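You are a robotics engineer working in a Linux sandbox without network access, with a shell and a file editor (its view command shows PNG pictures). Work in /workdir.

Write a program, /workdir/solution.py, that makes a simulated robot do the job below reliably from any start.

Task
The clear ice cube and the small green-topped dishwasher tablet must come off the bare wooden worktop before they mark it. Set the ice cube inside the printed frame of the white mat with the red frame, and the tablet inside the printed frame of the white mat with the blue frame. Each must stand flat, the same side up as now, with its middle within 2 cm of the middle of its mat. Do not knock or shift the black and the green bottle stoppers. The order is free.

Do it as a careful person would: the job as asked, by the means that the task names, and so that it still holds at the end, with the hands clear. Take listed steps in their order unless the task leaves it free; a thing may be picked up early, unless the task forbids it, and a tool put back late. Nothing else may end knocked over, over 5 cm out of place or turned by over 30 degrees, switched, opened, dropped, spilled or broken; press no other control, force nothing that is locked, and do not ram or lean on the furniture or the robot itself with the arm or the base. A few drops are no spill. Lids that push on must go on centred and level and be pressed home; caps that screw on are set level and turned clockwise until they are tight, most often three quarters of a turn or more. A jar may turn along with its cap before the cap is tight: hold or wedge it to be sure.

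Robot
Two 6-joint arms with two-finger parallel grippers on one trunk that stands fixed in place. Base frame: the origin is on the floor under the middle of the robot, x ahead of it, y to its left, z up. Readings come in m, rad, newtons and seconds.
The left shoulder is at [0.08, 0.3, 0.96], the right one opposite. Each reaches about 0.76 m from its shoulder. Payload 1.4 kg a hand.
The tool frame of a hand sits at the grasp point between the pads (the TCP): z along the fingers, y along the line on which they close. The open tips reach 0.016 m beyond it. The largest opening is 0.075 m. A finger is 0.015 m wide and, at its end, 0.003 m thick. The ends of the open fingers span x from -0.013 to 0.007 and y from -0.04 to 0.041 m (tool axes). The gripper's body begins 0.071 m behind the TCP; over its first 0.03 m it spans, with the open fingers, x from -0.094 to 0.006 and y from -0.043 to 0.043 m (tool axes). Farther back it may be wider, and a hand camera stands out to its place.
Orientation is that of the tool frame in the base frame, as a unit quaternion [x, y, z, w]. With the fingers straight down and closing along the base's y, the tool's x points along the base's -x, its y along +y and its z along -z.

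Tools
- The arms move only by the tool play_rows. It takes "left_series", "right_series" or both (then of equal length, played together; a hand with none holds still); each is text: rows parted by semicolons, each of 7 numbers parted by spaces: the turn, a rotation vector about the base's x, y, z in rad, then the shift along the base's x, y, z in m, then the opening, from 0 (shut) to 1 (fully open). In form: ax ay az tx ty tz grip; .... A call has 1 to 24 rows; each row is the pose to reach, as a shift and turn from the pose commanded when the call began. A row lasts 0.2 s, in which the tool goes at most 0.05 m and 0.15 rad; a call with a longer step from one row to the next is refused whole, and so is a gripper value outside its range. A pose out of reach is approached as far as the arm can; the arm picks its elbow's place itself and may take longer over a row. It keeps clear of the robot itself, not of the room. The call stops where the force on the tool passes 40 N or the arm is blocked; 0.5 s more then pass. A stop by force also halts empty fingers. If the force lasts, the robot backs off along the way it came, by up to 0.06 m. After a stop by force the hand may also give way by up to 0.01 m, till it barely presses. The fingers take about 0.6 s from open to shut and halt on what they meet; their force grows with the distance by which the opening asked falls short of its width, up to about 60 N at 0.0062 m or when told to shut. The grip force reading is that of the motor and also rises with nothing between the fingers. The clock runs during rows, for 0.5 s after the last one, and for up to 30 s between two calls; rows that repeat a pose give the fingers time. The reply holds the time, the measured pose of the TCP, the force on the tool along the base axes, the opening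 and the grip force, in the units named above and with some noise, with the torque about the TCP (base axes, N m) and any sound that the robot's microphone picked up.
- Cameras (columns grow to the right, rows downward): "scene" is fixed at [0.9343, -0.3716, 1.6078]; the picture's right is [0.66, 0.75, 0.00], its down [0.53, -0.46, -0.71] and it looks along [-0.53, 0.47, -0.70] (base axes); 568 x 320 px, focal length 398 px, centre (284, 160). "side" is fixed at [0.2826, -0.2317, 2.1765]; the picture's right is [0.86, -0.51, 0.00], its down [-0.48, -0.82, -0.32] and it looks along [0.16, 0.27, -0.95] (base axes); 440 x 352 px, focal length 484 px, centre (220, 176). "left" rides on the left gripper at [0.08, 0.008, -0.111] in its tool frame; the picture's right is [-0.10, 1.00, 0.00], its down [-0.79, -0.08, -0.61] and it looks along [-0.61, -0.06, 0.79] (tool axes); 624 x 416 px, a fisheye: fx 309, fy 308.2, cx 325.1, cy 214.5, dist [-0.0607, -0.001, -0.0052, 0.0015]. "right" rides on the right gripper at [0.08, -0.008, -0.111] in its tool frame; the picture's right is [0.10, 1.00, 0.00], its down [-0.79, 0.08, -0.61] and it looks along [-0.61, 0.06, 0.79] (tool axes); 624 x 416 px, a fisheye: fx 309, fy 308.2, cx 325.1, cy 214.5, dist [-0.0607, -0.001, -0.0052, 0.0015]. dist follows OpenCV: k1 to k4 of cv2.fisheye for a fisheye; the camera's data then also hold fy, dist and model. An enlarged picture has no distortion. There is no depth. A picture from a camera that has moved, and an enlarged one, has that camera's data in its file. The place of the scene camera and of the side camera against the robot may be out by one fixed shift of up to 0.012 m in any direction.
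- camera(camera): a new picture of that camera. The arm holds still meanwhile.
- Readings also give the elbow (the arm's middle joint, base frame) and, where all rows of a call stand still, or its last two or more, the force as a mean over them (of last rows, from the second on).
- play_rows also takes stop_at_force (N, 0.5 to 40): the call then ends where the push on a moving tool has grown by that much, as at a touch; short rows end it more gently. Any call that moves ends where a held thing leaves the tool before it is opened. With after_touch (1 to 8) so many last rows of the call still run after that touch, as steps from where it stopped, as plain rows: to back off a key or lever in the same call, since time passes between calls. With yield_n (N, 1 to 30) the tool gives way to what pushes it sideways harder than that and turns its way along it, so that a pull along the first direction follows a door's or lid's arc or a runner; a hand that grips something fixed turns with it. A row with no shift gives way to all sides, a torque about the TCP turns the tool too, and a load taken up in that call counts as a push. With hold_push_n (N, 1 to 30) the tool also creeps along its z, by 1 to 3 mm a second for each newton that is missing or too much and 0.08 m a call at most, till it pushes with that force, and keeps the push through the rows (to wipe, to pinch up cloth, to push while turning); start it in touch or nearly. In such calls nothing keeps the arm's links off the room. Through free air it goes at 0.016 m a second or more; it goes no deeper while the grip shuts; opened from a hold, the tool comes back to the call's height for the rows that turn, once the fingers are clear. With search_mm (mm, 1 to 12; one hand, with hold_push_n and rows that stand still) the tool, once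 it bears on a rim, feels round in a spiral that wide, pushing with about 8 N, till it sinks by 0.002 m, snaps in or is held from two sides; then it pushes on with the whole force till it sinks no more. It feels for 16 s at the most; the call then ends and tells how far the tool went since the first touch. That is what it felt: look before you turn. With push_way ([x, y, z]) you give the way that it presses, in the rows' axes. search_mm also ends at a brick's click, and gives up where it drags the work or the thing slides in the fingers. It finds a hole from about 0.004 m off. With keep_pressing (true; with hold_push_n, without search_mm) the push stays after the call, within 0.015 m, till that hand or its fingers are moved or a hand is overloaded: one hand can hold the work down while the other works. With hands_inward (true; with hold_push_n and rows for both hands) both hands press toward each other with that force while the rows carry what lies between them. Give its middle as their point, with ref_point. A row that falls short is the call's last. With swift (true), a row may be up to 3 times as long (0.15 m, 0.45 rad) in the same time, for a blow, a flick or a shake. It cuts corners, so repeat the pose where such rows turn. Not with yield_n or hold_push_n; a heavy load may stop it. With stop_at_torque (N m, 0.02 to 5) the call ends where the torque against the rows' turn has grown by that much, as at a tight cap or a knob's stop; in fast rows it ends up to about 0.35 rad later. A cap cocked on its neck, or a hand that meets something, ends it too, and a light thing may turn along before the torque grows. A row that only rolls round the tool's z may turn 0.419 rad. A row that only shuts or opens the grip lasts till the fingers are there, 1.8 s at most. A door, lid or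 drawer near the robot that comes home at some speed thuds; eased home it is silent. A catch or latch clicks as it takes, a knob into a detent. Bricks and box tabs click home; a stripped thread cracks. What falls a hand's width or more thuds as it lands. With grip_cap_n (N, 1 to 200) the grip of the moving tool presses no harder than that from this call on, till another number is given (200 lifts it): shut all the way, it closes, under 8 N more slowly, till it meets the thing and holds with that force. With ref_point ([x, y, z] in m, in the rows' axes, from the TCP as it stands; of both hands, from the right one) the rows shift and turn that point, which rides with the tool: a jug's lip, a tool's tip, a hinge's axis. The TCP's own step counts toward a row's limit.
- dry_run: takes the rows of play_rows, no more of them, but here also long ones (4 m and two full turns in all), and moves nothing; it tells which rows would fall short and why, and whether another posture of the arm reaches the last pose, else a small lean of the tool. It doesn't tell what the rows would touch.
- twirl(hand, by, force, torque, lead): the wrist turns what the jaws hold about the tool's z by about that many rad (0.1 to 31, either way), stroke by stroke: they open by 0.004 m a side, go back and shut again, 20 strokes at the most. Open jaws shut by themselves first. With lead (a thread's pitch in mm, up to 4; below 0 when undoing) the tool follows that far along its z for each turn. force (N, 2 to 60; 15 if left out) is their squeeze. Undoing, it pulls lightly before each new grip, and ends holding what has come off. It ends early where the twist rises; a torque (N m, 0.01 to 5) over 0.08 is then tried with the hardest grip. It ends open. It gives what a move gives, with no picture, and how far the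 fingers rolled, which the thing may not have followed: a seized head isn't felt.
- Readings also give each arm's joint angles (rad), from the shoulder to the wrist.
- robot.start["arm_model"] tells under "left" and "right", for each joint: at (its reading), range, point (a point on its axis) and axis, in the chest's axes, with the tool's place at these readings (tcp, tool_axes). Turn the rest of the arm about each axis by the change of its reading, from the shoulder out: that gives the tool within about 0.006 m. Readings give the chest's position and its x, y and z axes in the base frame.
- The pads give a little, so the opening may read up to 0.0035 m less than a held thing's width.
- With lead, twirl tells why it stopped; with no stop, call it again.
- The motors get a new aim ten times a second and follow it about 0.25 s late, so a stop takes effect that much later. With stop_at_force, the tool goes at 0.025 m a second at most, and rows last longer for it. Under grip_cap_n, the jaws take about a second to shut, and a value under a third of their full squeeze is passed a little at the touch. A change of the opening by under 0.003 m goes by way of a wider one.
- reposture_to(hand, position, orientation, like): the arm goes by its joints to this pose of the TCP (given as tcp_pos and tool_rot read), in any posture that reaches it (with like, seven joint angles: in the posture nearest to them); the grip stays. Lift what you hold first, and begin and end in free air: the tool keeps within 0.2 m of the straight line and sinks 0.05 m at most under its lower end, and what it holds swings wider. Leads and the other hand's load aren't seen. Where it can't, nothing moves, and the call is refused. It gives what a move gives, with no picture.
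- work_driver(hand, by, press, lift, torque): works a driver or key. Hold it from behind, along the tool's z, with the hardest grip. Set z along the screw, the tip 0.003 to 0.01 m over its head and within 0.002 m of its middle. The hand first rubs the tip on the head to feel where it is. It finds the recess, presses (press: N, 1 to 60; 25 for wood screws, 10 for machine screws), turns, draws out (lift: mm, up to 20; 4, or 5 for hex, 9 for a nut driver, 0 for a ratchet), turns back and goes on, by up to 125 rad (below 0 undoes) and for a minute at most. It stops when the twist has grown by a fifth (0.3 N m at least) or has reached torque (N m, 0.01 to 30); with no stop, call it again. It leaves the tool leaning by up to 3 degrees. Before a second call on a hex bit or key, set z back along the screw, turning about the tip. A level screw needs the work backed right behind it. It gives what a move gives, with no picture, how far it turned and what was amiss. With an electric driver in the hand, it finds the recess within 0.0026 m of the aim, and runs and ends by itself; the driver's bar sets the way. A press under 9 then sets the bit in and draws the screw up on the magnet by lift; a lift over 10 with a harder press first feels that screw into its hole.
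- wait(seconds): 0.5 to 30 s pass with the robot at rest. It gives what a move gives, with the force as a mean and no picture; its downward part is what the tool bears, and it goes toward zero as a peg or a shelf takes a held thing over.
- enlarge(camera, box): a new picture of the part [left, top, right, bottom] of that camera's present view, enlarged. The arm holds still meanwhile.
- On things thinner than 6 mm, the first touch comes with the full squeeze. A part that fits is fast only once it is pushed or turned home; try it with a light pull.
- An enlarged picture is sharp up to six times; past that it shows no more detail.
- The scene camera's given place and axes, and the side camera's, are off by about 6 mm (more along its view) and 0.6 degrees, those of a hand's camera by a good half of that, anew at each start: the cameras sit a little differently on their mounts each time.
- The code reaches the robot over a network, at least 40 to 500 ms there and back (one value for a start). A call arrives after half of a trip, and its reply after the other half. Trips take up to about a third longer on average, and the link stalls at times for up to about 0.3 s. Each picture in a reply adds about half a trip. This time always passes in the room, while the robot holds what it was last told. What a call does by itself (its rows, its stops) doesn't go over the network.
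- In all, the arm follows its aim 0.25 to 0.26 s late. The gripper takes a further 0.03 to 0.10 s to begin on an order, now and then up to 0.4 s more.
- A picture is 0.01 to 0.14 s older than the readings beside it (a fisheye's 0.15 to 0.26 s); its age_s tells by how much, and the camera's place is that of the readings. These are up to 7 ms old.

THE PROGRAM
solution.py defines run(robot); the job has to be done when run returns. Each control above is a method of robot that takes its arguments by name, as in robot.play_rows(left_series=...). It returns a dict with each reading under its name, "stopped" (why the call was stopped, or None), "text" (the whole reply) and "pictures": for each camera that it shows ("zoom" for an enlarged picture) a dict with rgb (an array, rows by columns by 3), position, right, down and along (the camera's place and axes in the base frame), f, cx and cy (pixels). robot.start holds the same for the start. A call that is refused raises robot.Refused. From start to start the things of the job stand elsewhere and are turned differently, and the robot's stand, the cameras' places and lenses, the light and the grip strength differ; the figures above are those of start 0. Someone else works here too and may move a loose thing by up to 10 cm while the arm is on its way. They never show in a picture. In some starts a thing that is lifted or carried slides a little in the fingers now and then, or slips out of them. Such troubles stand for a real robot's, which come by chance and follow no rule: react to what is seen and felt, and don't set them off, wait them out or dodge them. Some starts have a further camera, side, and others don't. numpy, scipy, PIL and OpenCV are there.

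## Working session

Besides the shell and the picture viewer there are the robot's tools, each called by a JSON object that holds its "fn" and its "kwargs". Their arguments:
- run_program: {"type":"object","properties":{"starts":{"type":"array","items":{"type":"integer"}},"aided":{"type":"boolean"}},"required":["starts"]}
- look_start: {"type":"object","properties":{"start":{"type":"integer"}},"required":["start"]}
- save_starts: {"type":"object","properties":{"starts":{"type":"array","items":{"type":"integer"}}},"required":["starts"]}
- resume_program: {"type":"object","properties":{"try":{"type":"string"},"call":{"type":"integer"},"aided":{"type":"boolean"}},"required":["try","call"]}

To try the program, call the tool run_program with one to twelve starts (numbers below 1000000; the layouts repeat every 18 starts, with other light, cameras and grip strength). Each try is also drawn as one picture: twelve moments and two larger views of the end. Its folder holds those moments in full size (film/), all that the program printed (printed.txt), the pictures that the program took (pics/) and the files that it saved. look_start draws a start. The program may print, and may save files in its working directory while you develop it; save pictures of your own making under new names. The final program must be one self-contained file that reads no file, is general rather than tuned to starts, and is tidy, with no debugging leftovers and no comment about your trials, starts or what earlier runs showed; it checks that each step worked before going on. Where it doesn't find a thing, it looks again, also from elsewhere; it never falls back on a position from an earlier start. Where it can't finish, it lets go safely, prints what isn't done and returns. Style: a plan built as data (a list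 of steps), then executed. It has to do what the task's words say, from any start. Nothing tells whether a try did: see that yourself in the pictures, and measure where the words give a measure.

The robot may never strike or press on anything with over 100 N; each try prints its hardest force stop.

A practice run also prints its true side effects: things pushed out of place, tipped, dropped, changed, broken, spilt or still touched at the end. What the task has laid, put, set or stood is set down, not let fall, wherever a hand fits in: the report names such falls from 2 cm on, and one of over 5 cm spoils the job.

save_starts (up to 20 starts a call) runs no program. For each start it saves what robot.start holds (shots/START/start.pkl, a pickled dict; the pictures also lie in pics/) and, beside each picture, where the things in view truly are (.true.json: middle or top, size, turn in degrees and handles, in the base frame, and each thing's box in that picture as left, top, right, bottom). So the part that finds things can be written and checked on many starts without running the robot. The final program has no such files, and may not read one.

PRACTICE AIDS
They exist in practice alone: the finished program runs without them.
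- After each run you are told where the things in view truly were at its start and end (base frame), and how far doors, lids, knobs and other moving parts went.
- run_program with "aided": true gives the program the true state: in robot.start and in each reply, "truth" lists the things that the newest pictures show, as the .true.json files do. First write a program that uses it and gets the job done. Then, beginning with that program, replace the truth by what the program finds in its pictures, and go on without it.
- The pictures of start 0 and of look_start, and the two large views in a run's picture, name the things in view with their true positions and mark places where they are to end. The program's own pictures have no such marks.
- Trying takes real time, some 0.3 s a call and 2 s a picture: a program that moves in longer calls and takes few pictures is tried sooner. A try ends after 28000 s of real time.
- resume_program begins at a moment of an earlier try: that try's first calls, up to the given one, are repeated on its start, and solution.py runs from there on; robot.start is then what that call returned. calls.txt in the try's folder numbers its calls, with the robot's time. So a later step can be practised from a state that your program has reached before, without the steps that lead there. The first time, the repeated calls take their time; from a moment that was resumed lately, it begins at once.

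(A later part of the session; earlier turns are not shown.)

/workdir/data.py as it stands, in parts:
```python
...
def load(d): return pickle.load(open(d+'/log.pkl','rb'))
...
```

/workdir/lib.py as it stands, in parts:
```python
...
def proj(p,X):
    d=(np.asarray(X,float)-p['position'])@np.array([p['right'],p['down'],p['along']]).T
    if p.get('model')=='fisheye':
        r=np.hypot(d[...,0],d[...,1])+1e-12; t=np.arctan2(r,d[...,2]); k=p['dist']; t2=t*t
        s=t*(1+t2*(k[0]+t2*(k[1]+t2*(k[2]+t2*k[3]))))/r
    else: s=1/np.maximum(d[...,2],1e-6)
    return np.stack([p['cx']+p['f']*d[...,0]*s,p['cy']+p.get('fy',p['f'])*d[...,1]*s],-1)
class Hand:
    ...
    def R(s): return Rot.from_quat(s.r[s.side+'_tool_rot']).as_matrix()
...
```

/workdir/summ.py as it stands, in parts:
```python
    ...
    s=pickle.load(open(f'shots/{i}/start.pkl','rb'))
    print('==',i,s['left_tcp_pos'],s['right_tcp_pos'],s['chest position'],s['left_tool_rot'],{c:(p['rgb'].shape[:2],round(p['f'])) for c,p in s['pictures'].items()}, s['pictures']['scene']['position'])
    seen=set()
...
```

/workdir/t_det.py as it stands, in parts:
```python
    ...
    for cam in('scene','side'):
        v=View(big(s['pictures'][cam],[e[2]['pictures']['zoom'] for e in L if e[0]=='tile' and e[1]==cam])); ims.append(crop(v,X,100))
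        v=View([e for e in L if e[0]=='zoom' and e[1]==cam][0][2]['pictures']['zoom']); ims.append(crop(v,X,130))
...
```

View /workdir/v/a.png

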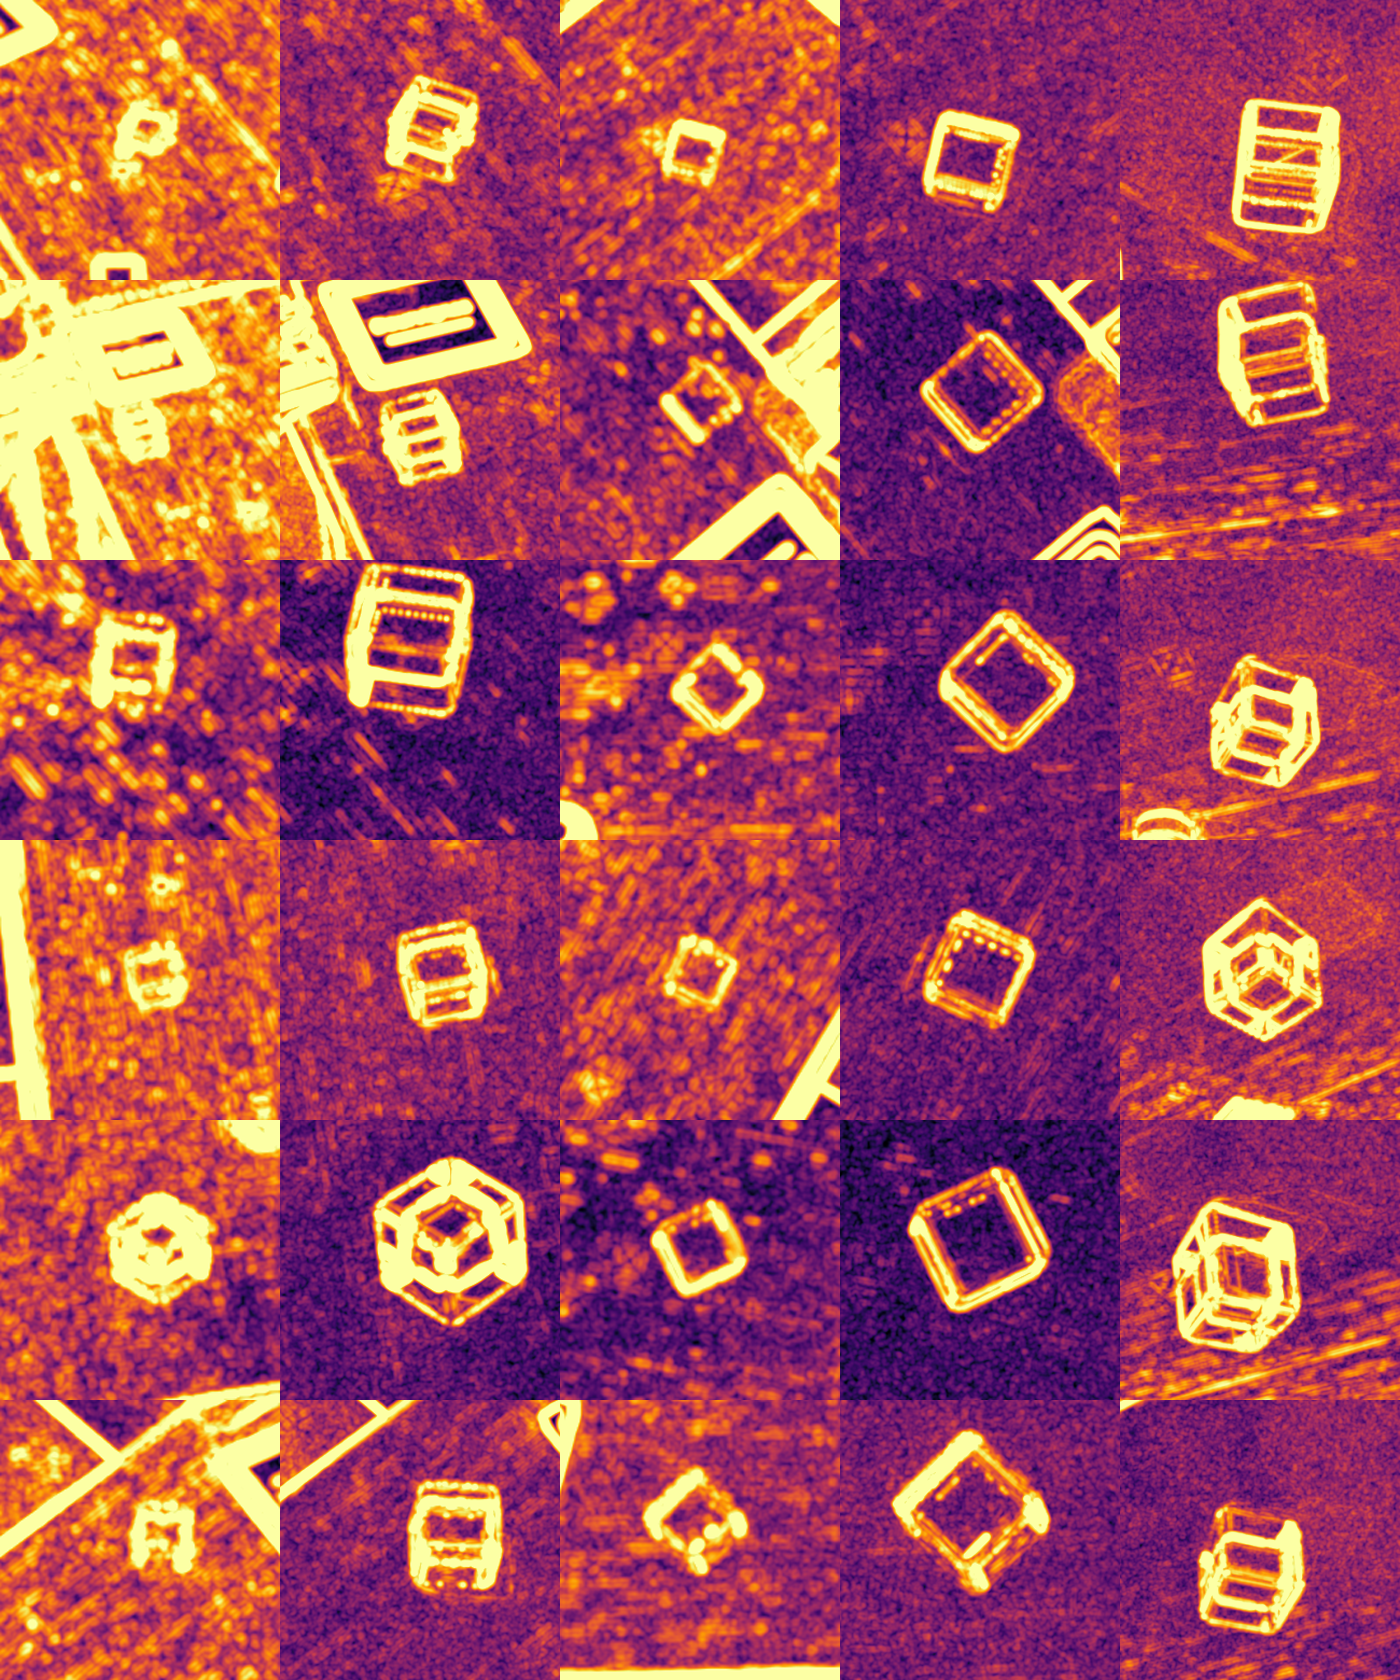

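```bash
cd /workdir; python3 - <<'E'
from data import *
L=load('runs/004_start3')
e=[e for e in L if e[0]=='pic'][1]; p=e[2]['pictures']['left']
im=(255*(p['rgb'][:,:,::-1]/255.)**0.6).astype(np.uint8)
im=cv2.resize(im[150:416,130:550],None,fx=4,fy=4,interpolation=cv2.INTER_CUBIC)
for x in range(140,550,20): cv2.line(im,((x-130)*4,0),((x-130)*4,im.shape[0]),(255,255,0),1) if x%100==0 else None; cv2.putText(im,str(x),((x-130)*4-15,12),0,0.4,(255,0,0),1); cv2.line(im,((x-130)*4,14),((x-130)*4,24),(255,0,0),1)
for y in range(160,416,20): cv2.line(im,(0,(y-150)*4),(im.shape[1],(y-150)*4),(255,255,0),1) if y%100==0 else None; cv2.putText(im,str(y),(0,(y-150)*4+4),0,0.4,(255,0,0),1)
r=e[3]; R=Rot.from_quat(r['left_tool_rot']).as_matrix(); t=np.array(r['left_tcp_pos'])
for X in ([0,0,0],[0,.0375,.016],[0,-.0375,.016],[.007,.04,.0],[.007,-.04,.0],[0.006,0.043,-0.071],[0.006,-0.043,-0.071],[-0.094,0.043,-0.071],[-0.094,-0.043,-0.071]):
    u=proj(p,t+R@X); print(X,u); cv2.circle(im,(int((u[0]-130)*4),int((u[1]-150)*4)),4,(0,0,255),-1)
cv2.imwrite('v/a.png',im)
E
```

```text
[0, 0, 0] [323.52671317 206.04788058]
[0, 0.0375, 0.016] [399.30986002 181.30119809]
[0, -0.0375, 0.016] [250.13198011 193.37728066]
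[0.007, 0.04, 0.0] [412.41391239 186.57726911]
[0.007, -0.04, 0.0] [234.7701762  200.81493124]
[0.006, 0.043, -0.071] [470.2088474  325.18628826]
[0.006, -0.043, -0.071] [182.38847317 337.95788435]
[-0.094, 0.043, -0.071] [416.46861424 411.34472346]
[-0.094, -0.043, -0.071] [264.93813877 417.99150478]
```

View /workdir/v/a.png

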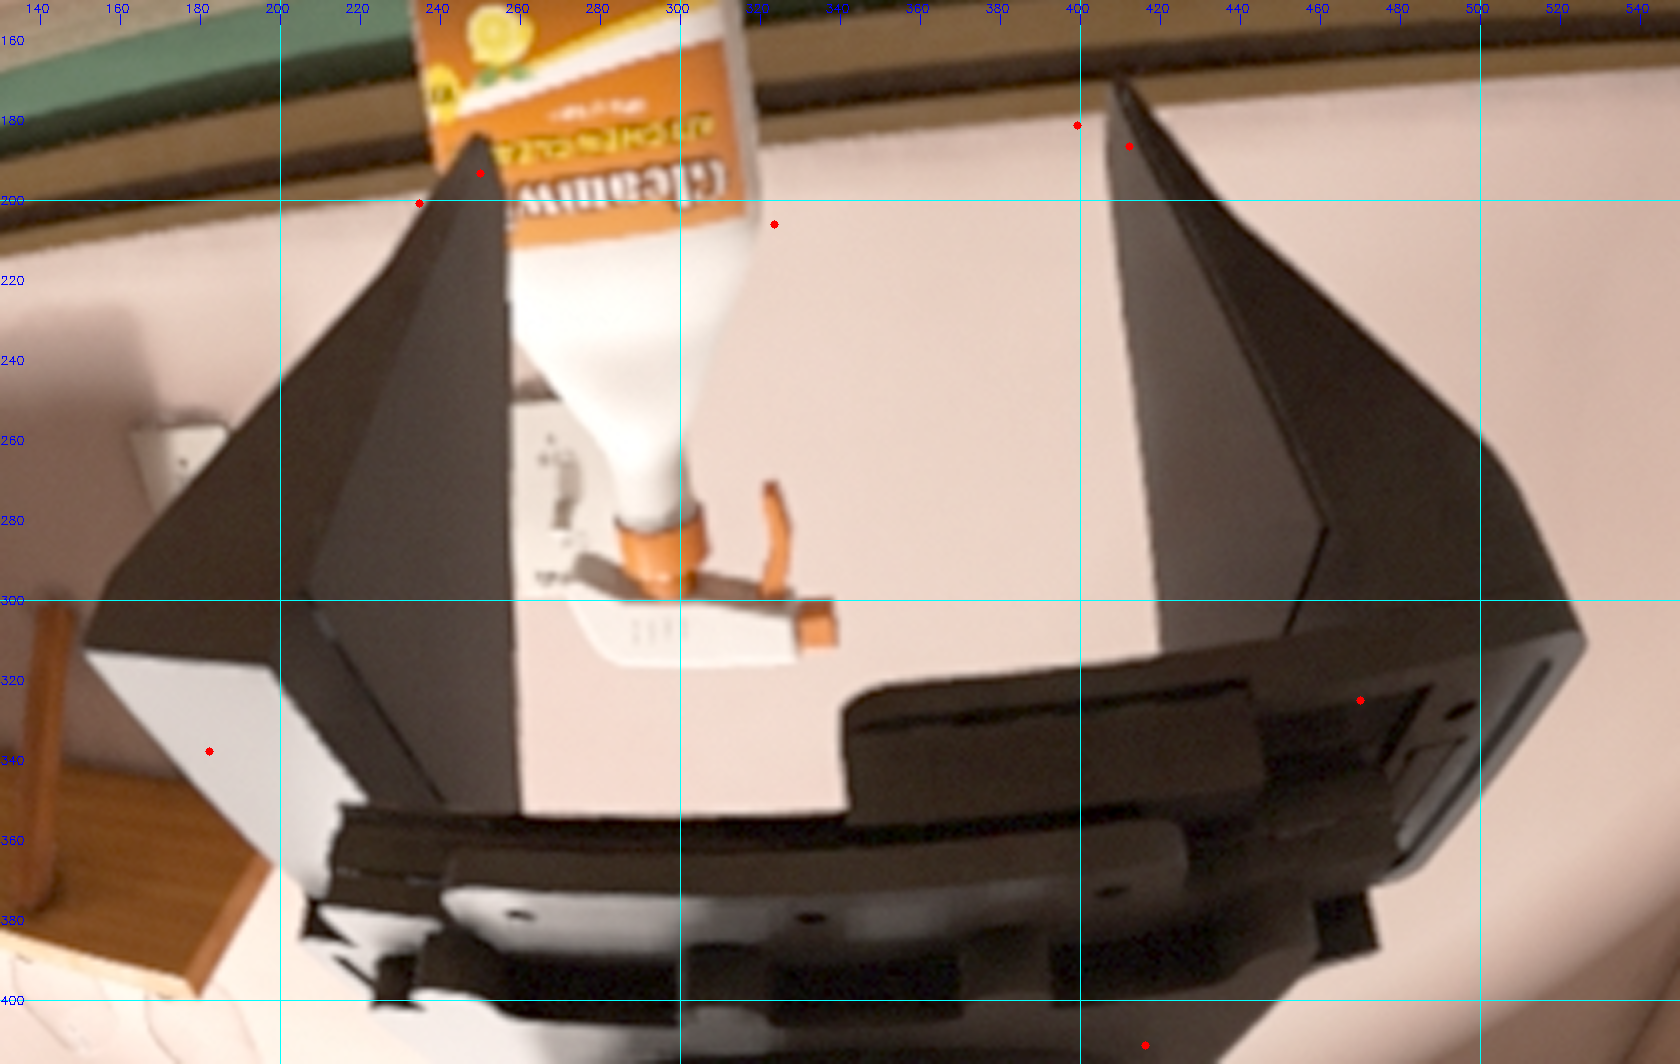

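```bash
cd /workdir; ls; ls src runs v 2>/dev/null | head -80; cat build.sh; cat src/a_head.py src/b_view.py src/c_outline.py
```

```text
__pycache__
build.sh
data.py
lib.py
mont.py
pics
runs
shots
sol.py
solution.py
src
start0
summ.py
t_col.py
t_det.py
t_fixed.py
v
runs:
002_start0
003_start3
004_start3
006_start0
006_start1
006_start2
006_start3
006_start4
006_start5
006_start6
006_start7
006_start8

src:
a_head.py
b_view.py
c_outline.py

v:
a.png
scene0.png
scene1.png
scene2.png
#!/bin/bash
cd /workdir; cat src/[a-y]_*.py > sol.py
if [ "$1" = dev ]; then cat sol.py src/z_dev.py > solution.py; elif [ "$1" = final ]; then cp sol.py solution.py; fi
"""Set the ice cube on the red-framed mat and the dishwasher tablet on the blue-framed mat."""
from collections import namedtuple
from functools import cached_property

import cv2
import numpy as np
from scipy.ndimage import map_coordinates, maximum_filter
from scipy.spatial.transform import Rotation

UP = np.array([0.0, 0.0, 1.0])
DEG = np.pi / 180
WORKTOP_Z = 0.91

Kind = namedtuple("Kind", "half height period least_score")
ICE, TABLET = "ice cube", "tablet"
RED_MAT, BLUE_MAT = "red-framed mat", "blue-framed mat"
GREEN_STOPPER, BLACK_STOPPER = "green stopper", "black stopper"
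KINDS = {
    RED_MAT: Kind((0.047, 0.047), 0.002, 90 * DEG, 0.40),
    BLUE_MAT: Kind((0.047, 0.047), 0.002, 90 * DEG, 0.40),
    TABLET: Kind((0.019, 0.0135), 0.016, 180 * DEG, 0.60),
    GREEN_STOPPER: Kind((0.016, 0.016), 0.035, 0.0, 0.55),
    BLACK_STOPPER: Kind((0.016, 0.016), 0.035, 0.0, 0.55),
    ICE: Kind((0.016, 0.016), 0.032, 90 * DEG, 0.40),
}
MATS = (RED_MAT, BLUE_MAT)
STOPPERS = (GREEN_STOPPER, BLACK_STOPPER)
MAT_OF = {ICE: RED_MAT, TABLET: BLUE_MAT}
FRAME_INNER, FRAME_OUTER = 0.0365, 0.0411
ICE_ROUNDING = 0.003


def unit(vectors):
    return vectors / (np.linalg.norm(vectors, axis=-1, keepdims=True) + 1e-12)


def turn(vector):
    return Rotation.from_rotvec(vector).as_matrix()


def wrap(angle, period=2 * np.pi):
    return (angle + period / 2) % period - period / 2


def towards(heading):
    return np.array([np.cos(heading), np.sin(heading), 0.0])


def on_worktop(place, height=0.0):
    place = np.asarray(place, float)[..., :2]
    return np.concatenate([place, np.full(place.shape[:-1] + (1,), WORKTOP_Z + height)], -1)


def apart(a, b):
    return float(np.hypot(a[0] - b[0], a[1] - b[1]))


def grid(*axes):
    return np.stack(np.meshgrid(*axes, indexing="ij"), -1)


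def blur(image, sigma):
    return cv2.GaussianBlur(image, (0, 0), sigma)


# ---------------------------------------------------------------- pictures

class View:
    """A picture with the place and the lens of its camera."""

    def __init__(self, picture):
        self.rgb = np.asarray(picture["rgb"], np.float32)
        self.eye = np.array(picture["position"], float)
        self.axes = Rotation.from_matrix([picture[k] for k in ("right", "down", "along")]).as_matrix()
        self.focal = np.array([picture["f"], picture.get("fy", picture["f"])], float)
        self.centre = np.array([picture["cx"], picture["cy"]], float)
        self.fisheye = picture["dist"] if picture.get("model") == "fisheye" else None
        self.size = np.array(self.rgb.shape[1::-1])
        self.hidden = np.zeros(self.rgb.shape[:2], np.uint8)

    def lens(self, local):
        """Pixels of points given in the camera's axes."""
        if self.fisheye is None:
            scale = 1 / np.maximum(local[..., 2], 1e-4)
        else:
            radius = np.hypot(local[..., 0], local[..., 1]) + 1e-12
            angle = np.arctan2(radius, local[..., 2])
            bend = np.polyval([*self.fisheye[::-1], 1.0], np.minimum(angle, 1.3) ** 2)
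            scale = angle * bend / radius
        return self.centre + self.focal * local[..., :2] * scale[..., None]

    def project(self, points):
        return self.lens((points - self.eye) @ self.axes.T)

    def sample(self, image, pixels):
        where = [pixels[..., 1].ravel() - 0.5, pixels[..., 0].ravel() - 0.5]
        return map_coordinates(image, where, order=1, mode="nearest").reshape(pixels.shape[:-1])

    def shows(self, pixels):
        inside = ((pixels > 3) & (pixels < self.size - 3)).all(-1)
        if self.fisheye is not None:
            inside &= np.linalg.norm((pixels - self.centre) / self.focal, axis=-1) < 0.98
        cell = np.clip(pixels, 0, self.size - 1).astype(int)
        return inside & (self.hidden[cell[..., 1], cell[..., 0]] == 0)

    def pixels_per_metre(self, point):
        return self.focal[0] / np.linalg.norm(point - self.eye)

    @cached_property
    def light(self):
        return np.log(self.rgb @ np.float32([0.35, 0.45, 0.2]) + 12)

    @cached_property
    def dark(self):
        return -np.log(self.rgb[..., 0] + 12)

    @cached_property
    def green(self):
        red, green = self.rgb[..., 0], self.rgb[..., 1]
        return (green - red) / (green + red + 24)

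    @cached_property
    def blue(self):
        red, blue = self.rgb[..., 0], self.rgb[..., 2]
        return (blue - red) / (blue + red + 24)

    @cached_property
    def wood(self):
        green, blue = blur(self.green, 1.5), blur(self.blue, 1.5)
        return ((green < -0.025) & (green > -0.3) & (blue < -0.04) & (blue > -0.42)).astype(np.float32)

    @cached_property
    def lines(self):
        """Structure tensor of the finest detail, which the wood lacks and the edges of the ice have."""
        fine = blur(self.light, 0.7) - blur(self.light, 1.8)
        across, down = (cv2.Sobel(fine, cv2.CV_32F, *order, scale=1 / 8) for order in ((1, 0), (0, 1)))
        return [blur(product, 1.0) for product in (across * across, across * down, down * down)]

    def line_strength(self, pixels, normals):
        xx, xy, yy = (self.sample(part, pixels) for part in self.lines)
        x, y = normals[..., 0], normals[..., 1]
        return 0.5 * np.log(np.maximum(xx * x * x + 2 * xy * x * y + yy * y * y, 0) + 1e-3 ** 2)


# ---------------------------------------------------------------- outlines of the things

# Points on an edge, with its direction, the way out of the thing, and the picture channel that drops by
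# about `contrast` from `gap` inside the edge to `gap` outside it.
Edges = namedtuple("Edges", "points tangents outward channel contrast gap")


def box_corners(half, low, high):
    return grid([-half[0], half[0]], [-half[1], half[1]], [low, high]).reshape(-1, 3)


def drum_corners(radius, low, high):
    angles = np.arange(12) * np.pi / 6
    return np.array([[radius * np.cos(a), radius * np.sin(a), z] for a in angles for z in (low, high)])


def flatten(points, eye, middle):
    ray = unit(middle - eye)
    side = unit(np.cross(ray, np.eye(3)[np.argmin(np.abs(ray))]))
    offsets = points - eye
    return np.float32(np.c_[offsets @ side, offsets @ np.cross(ray, side)] / (offsets @ ray)[:, None])


def silhouette(corners, eye, rounding, spacing):
    """Points, tangents and outward normals on the outline of a rounded convex solid as seen from the eye."""
    middle = corners.mean(0)
    first = corners[cv2.convexHull(flatten(corners, eye, middle), returnPoints=False).ravel()]
    sides = np.roll(first, -1, 0) - first
    outward = unit(np.cross(first - eye, sides))
    outward *= np.sign(np.sum(outward * (first - middle), -1, keepdims=True))
    seen_length = np.linalg.norm(np.cross(sides, unit(first - eye)), axis=-1)
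    counts = np.round(seen_length / spacing).astype(int)
    index = np.repeat(np.arange(len(first)), counts)
    along = np.concatenate([(np.arange(n) + 0.75) / (n + 0.5) for n in counts])[:, None]
    return first[index] + along * sides[index] + rounding * outward[index], unit(sides)[index], outward[index]


def square(half, reach, count, height):
    """Points, tangents and outward normals on the sides of a level square, up to `reach` from their middles."""
    outward = np.repeat([towards(k * np.pi / 2) for k in range(4)], count, 0)
    tangents = np.cross(UP, outward)
    along = np.tile(np.linspace(-reach, reach, count), 4)[:, None]
    return half * outward + along * tangents + height * UP, tangents, outward


def stopper_outline(eye):
    solids = drum_corners(0.0148, 0.001, 0.0115), drum_corners(0.0078, 0.012, 0.034)
    parts = []
    for own, other in (solids, solids[::-1]):
        edge = silhouette(own, eye, 0.001, 0.004)
        cover = cv2.convexHull(flatten(other, eye, other.mean(0)))
        beside = flatten(edge[0] + 0.002 * edge[2], eye, other.mean(0))
        free = [cv2.pointPolygonTest(cover, tuple(map(float, p)), False) < 0 for p in beside]
        parts.append([array[free] for array in edge])
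    return [np.concatenate(pair) for pair in zip(*parts)]


def outline(name, pose, eye):
    """The edges that a thing standing at pose (x, y, yaw) shows to the eye."""
    axes, foot = turn(pose[2] * UP), on_worktop(pose)
    eye = (eye - foot) @ axes
    half, height = np.array(KINDS[name].half), KINDS[name].height
    if name in MATS:
        inner = square(FRAME_INNER, 0.028, 6, height)
        outer = square(FRAME_OUTER, 0.028, 6, height)
        frame = [np.concatenate(pair) for pair in zip(inner, (outer[0], outer[1], -outer[2]))]
        edges = [Edges(*frame, "light", 0.2, 0.0023),
                 Edges(*silhouette(box_corners(half, 0.0005, height), eye, 0, 0.012), "light", 0.4, 0.003)]
    elif name == TABLET:
        green_layer = box_corners(half - 0.0015, 0.0115, height - 0.0015)
        edges = [Edges(*silhouette(green_layer, eye, 0.0015, 0.004), "green", 0.12, 0.003)]
    elif name == GREEN_STOPPER:
        edges = [Edges(*stopper_outline(eye), "green", 0.15, 0.003)]
    elif name == BLACK_STOPPER:
        edges = [Edges(*stopper_outline(eye), "dark", 0.4, 0.003)]
    else:
        core = box_corners(half - ICE_ROUNDING, ICE_ROUNDING, height - ICE_ROUNDING)
        edges = [Edges(*silhouette(core, eye, ICE_ROUNDING - 0.0003, 0.003), "lines", 0.8, 0.0025)]
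    return [e._replace(points=e.points @ axes.T + foot, tangents=e.tangents @ axes.T, outward=e.outward @ axes.T)
            for e in edges]


def in_picture(view, edges):
    """Pixels and unit normals of the edge points, and their gap in pixels."""
    pixels = view.project(edges.points)
    tangents = unit(view.project(edges.points + 1e-4 * edges.tangents) - pixels)
    normals = tangents[:, ::-1] * [1, -1]
    gaps = np.sum((view.project(edges.points + edges.gap * edges.outward) - pixels) * normals, -1)
    return pixels, normals * np.sign(gaps)[:, None], np.abs(gaps)


def edge_response(view, edges, pixels, normals, gaps):
    """How strongly the picture shows the edges at these pixels; 1 is a clear edge."""
    if edges.channel == "lines":
        step = np.clip(gaps, 4.0, 9.0)[..., None] * normals
        outside = np.maximum(view.line_strength(pixels + step, normals), view.line_strength(pixels + 1.6 * step, normals))
        return (view.line_strength(pixels, normals) - outside) / edges.contrast
    step = np.maximum(gaps, 0.9)[..., None] * normals
    channel = getattr(view, edges.channel)
    return (view.sample(channel, pixels - step) - view.sample(channel, pixels + step)) / edges.contrast


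def match(view, all_edges, place=None):
    """Share of an outline that the picture confirms, for each placing (a function from points to pixels)."""
    total, seen, count = 0.0, 0.0, 0
    for edges in all_edges:
        pixels, normals, gaps = in_picture(view, edges)
        if place:
            pixels = place(edges.points)
        shown = view.shows(pixels)
        response = np.tanh(edge_response(view, edges, pixels, normals, gaps))
        total, seen, count = total + (response * shown).sum(-1), seen + shown.sum(-1), count + len(gaps)
    return total / np.maximum(seen, 0.6 * count + 1e-9)


def best_pose(view, name, guess, radius, step, yaws):
    """The best matching pose on a grid round the guess, and its score."""
    steps = np.arange(-radius, radius + 1e-9, step)
    shifts = grid(steps, steps, [0.0]).reshape(-1, 1, 3)
    best = -1.0, np.array(guess)
    for yaw in yaws:
        pose = np.array([guess[0], guess[1], yaw])
        scores = match(view, outline(name, pose, view.eye), lambda points: view.project(points + shifts))
        if scores.max() > best[0]:
            best = scores.max(), pose + shifts[scores.argmax(), 0]
    return best


def polish(view, name, pose):
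    yaws = pose[2] + (np.arange(-6, 7, 2) * DEG if KINDS[name].period else np.zeros(1))
    return best_pose(view, name, pose, 0.0021, 0.0007, yaws)


def blob_map(view, name, cells, cell):
    """A cheap measure, over a grid on the worktop, of where a thing may be."""
    pixels = view.project(on_worktop(cells, KINDS[name].height * (0.85 if name == TABLET else 0.45)))
    shown = view.shows(pixels)
    if name in MATS:
        light = view.sample(view.light, pixels)
        ink = np.minimum(cv2.morphologyEx(light, cv2.MORPH_BLACKHAT, np.ones((7, 7))), 0.4) * shown
        paper = cv2.morphologyEx(light, cv2.MORPH_CLOSE, np.ones((7, 7)))
        ink *= np.clip((paper - blur(light, 0.08 / cell) + 0.1) / 0.3, 0, 1)
        radius = np.linalg.norm(grid(*[np.arange(-28, 29) * cell] * 2), axis=-1)
        return cv2.filter2D(ink, -1, np.float32((radius > 0.037) & (radius < 0.05)))
    if name == ICE:
        detail = np.log(blur(view.lines[0] + view.lines[2], 1.5) + 1e-3 ** 2)
        detail = view.sample(detail, pixels)
        detail = np.minimum(detail - np.median(detail[shown]), 3.0)
        wood = blur(view.sample(view.wood, pixels), 0.012 / cell)
        plain = view.sample(view.wood, pixels) * shown
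        around = blur(detail * plain, 0.03 / cell) / (blur(plain, 0.03 / cell) + 1e-3)
        return (blur(detail * plain, 0.01 / cell) - around) * (wood > 0.55) * shown
    values = view.sample(view.dark if name == BLACK_STOPPER else view.green, pixels)
    ring = cv2.dilate(blur(values, 0.004 / cell), np.ones((3, 3)))
    opened = cv2.morphologyEx(ring, cv2.MORPH_OPEN, np.ones((31, 31)))
    return (blur(values, 0.008 / cell) - opened) * shown


def looks_right(view, name, pose):
    """Colour checks that tell things of a like outline apart."""
    def mean(channel, points):
        pixels = view.project(points @ turn(pose[2] * UP).T + on_worktop(pose))
        shown = view.shows(pixels)
        return np.mean(view.sample(channel, pixels)[shown]) if shown.any() else np.nan

    if name in MATS:
        frame = square((FRAME_INNER + FRAME_OUTER) / 2, 0.028, 6, 0.002)[0]
        tint = mean(view.blue, frame) - mean(view.blue, square(0.029, 0.025, 6, 0.002)[0])
        return tint > 0.02 if name == BLUE_MAT else tint < -0.02
    if name == TABLET:
        top = square(0.007, 0.005, 2, 0.016)[0]
        return 0.02 < mean(view.green, top) < 0.3
    if name == ICE:
        return True
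    body = square(0.005, 0.004, 2, 0.012)[0]
    wood_around = mean(view.wood, square(0.035, 0.025, 4, 0.0)[0]) > 0.3
    return wood_around and (mean(view.green, body) > 0.07) == (name == GREEN_STOPPER)


def search(view, name, low, high, tries=6):
    """Matches of a thing within a rectangle of the worktop as (score, pose), the best first."""
    cell, margin = 0.002, 0.05
    cells = grid(*[np.arange(a - margin, b + margin, cell) for a, b in zip(low, high)])
    if not view.shows(view.project(on_worktop(cells))).any():
        return []
    blobs = blob_map(view, name, cells, cell)
    peaks = (blobs == maximum_filter(blobs, 13)) & (blobs > 0) & ((cells >= low) & (cells <= high)).all(-1)
    yaws = np.arange(0, KINDS[name].period + 1e-6, 7.5 * DEG)[:-1] if KINDS[name].period else [0.0]
    found = []
    for place in cells[peaks][np.argsort(-blobs[peaks])[:tries]]:
        score, pose = best_pose(view, name, [*place, 0], 0.014, 0.002, yaws)
        if score > 0.4 * KINDS[name].least_score:
            score, pose = polish(view, name, pose)
            if looks_right(view, name, pose):
                found.append((score, pose))
    return sorted(found, key=lambda entry: -entry[0])
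```

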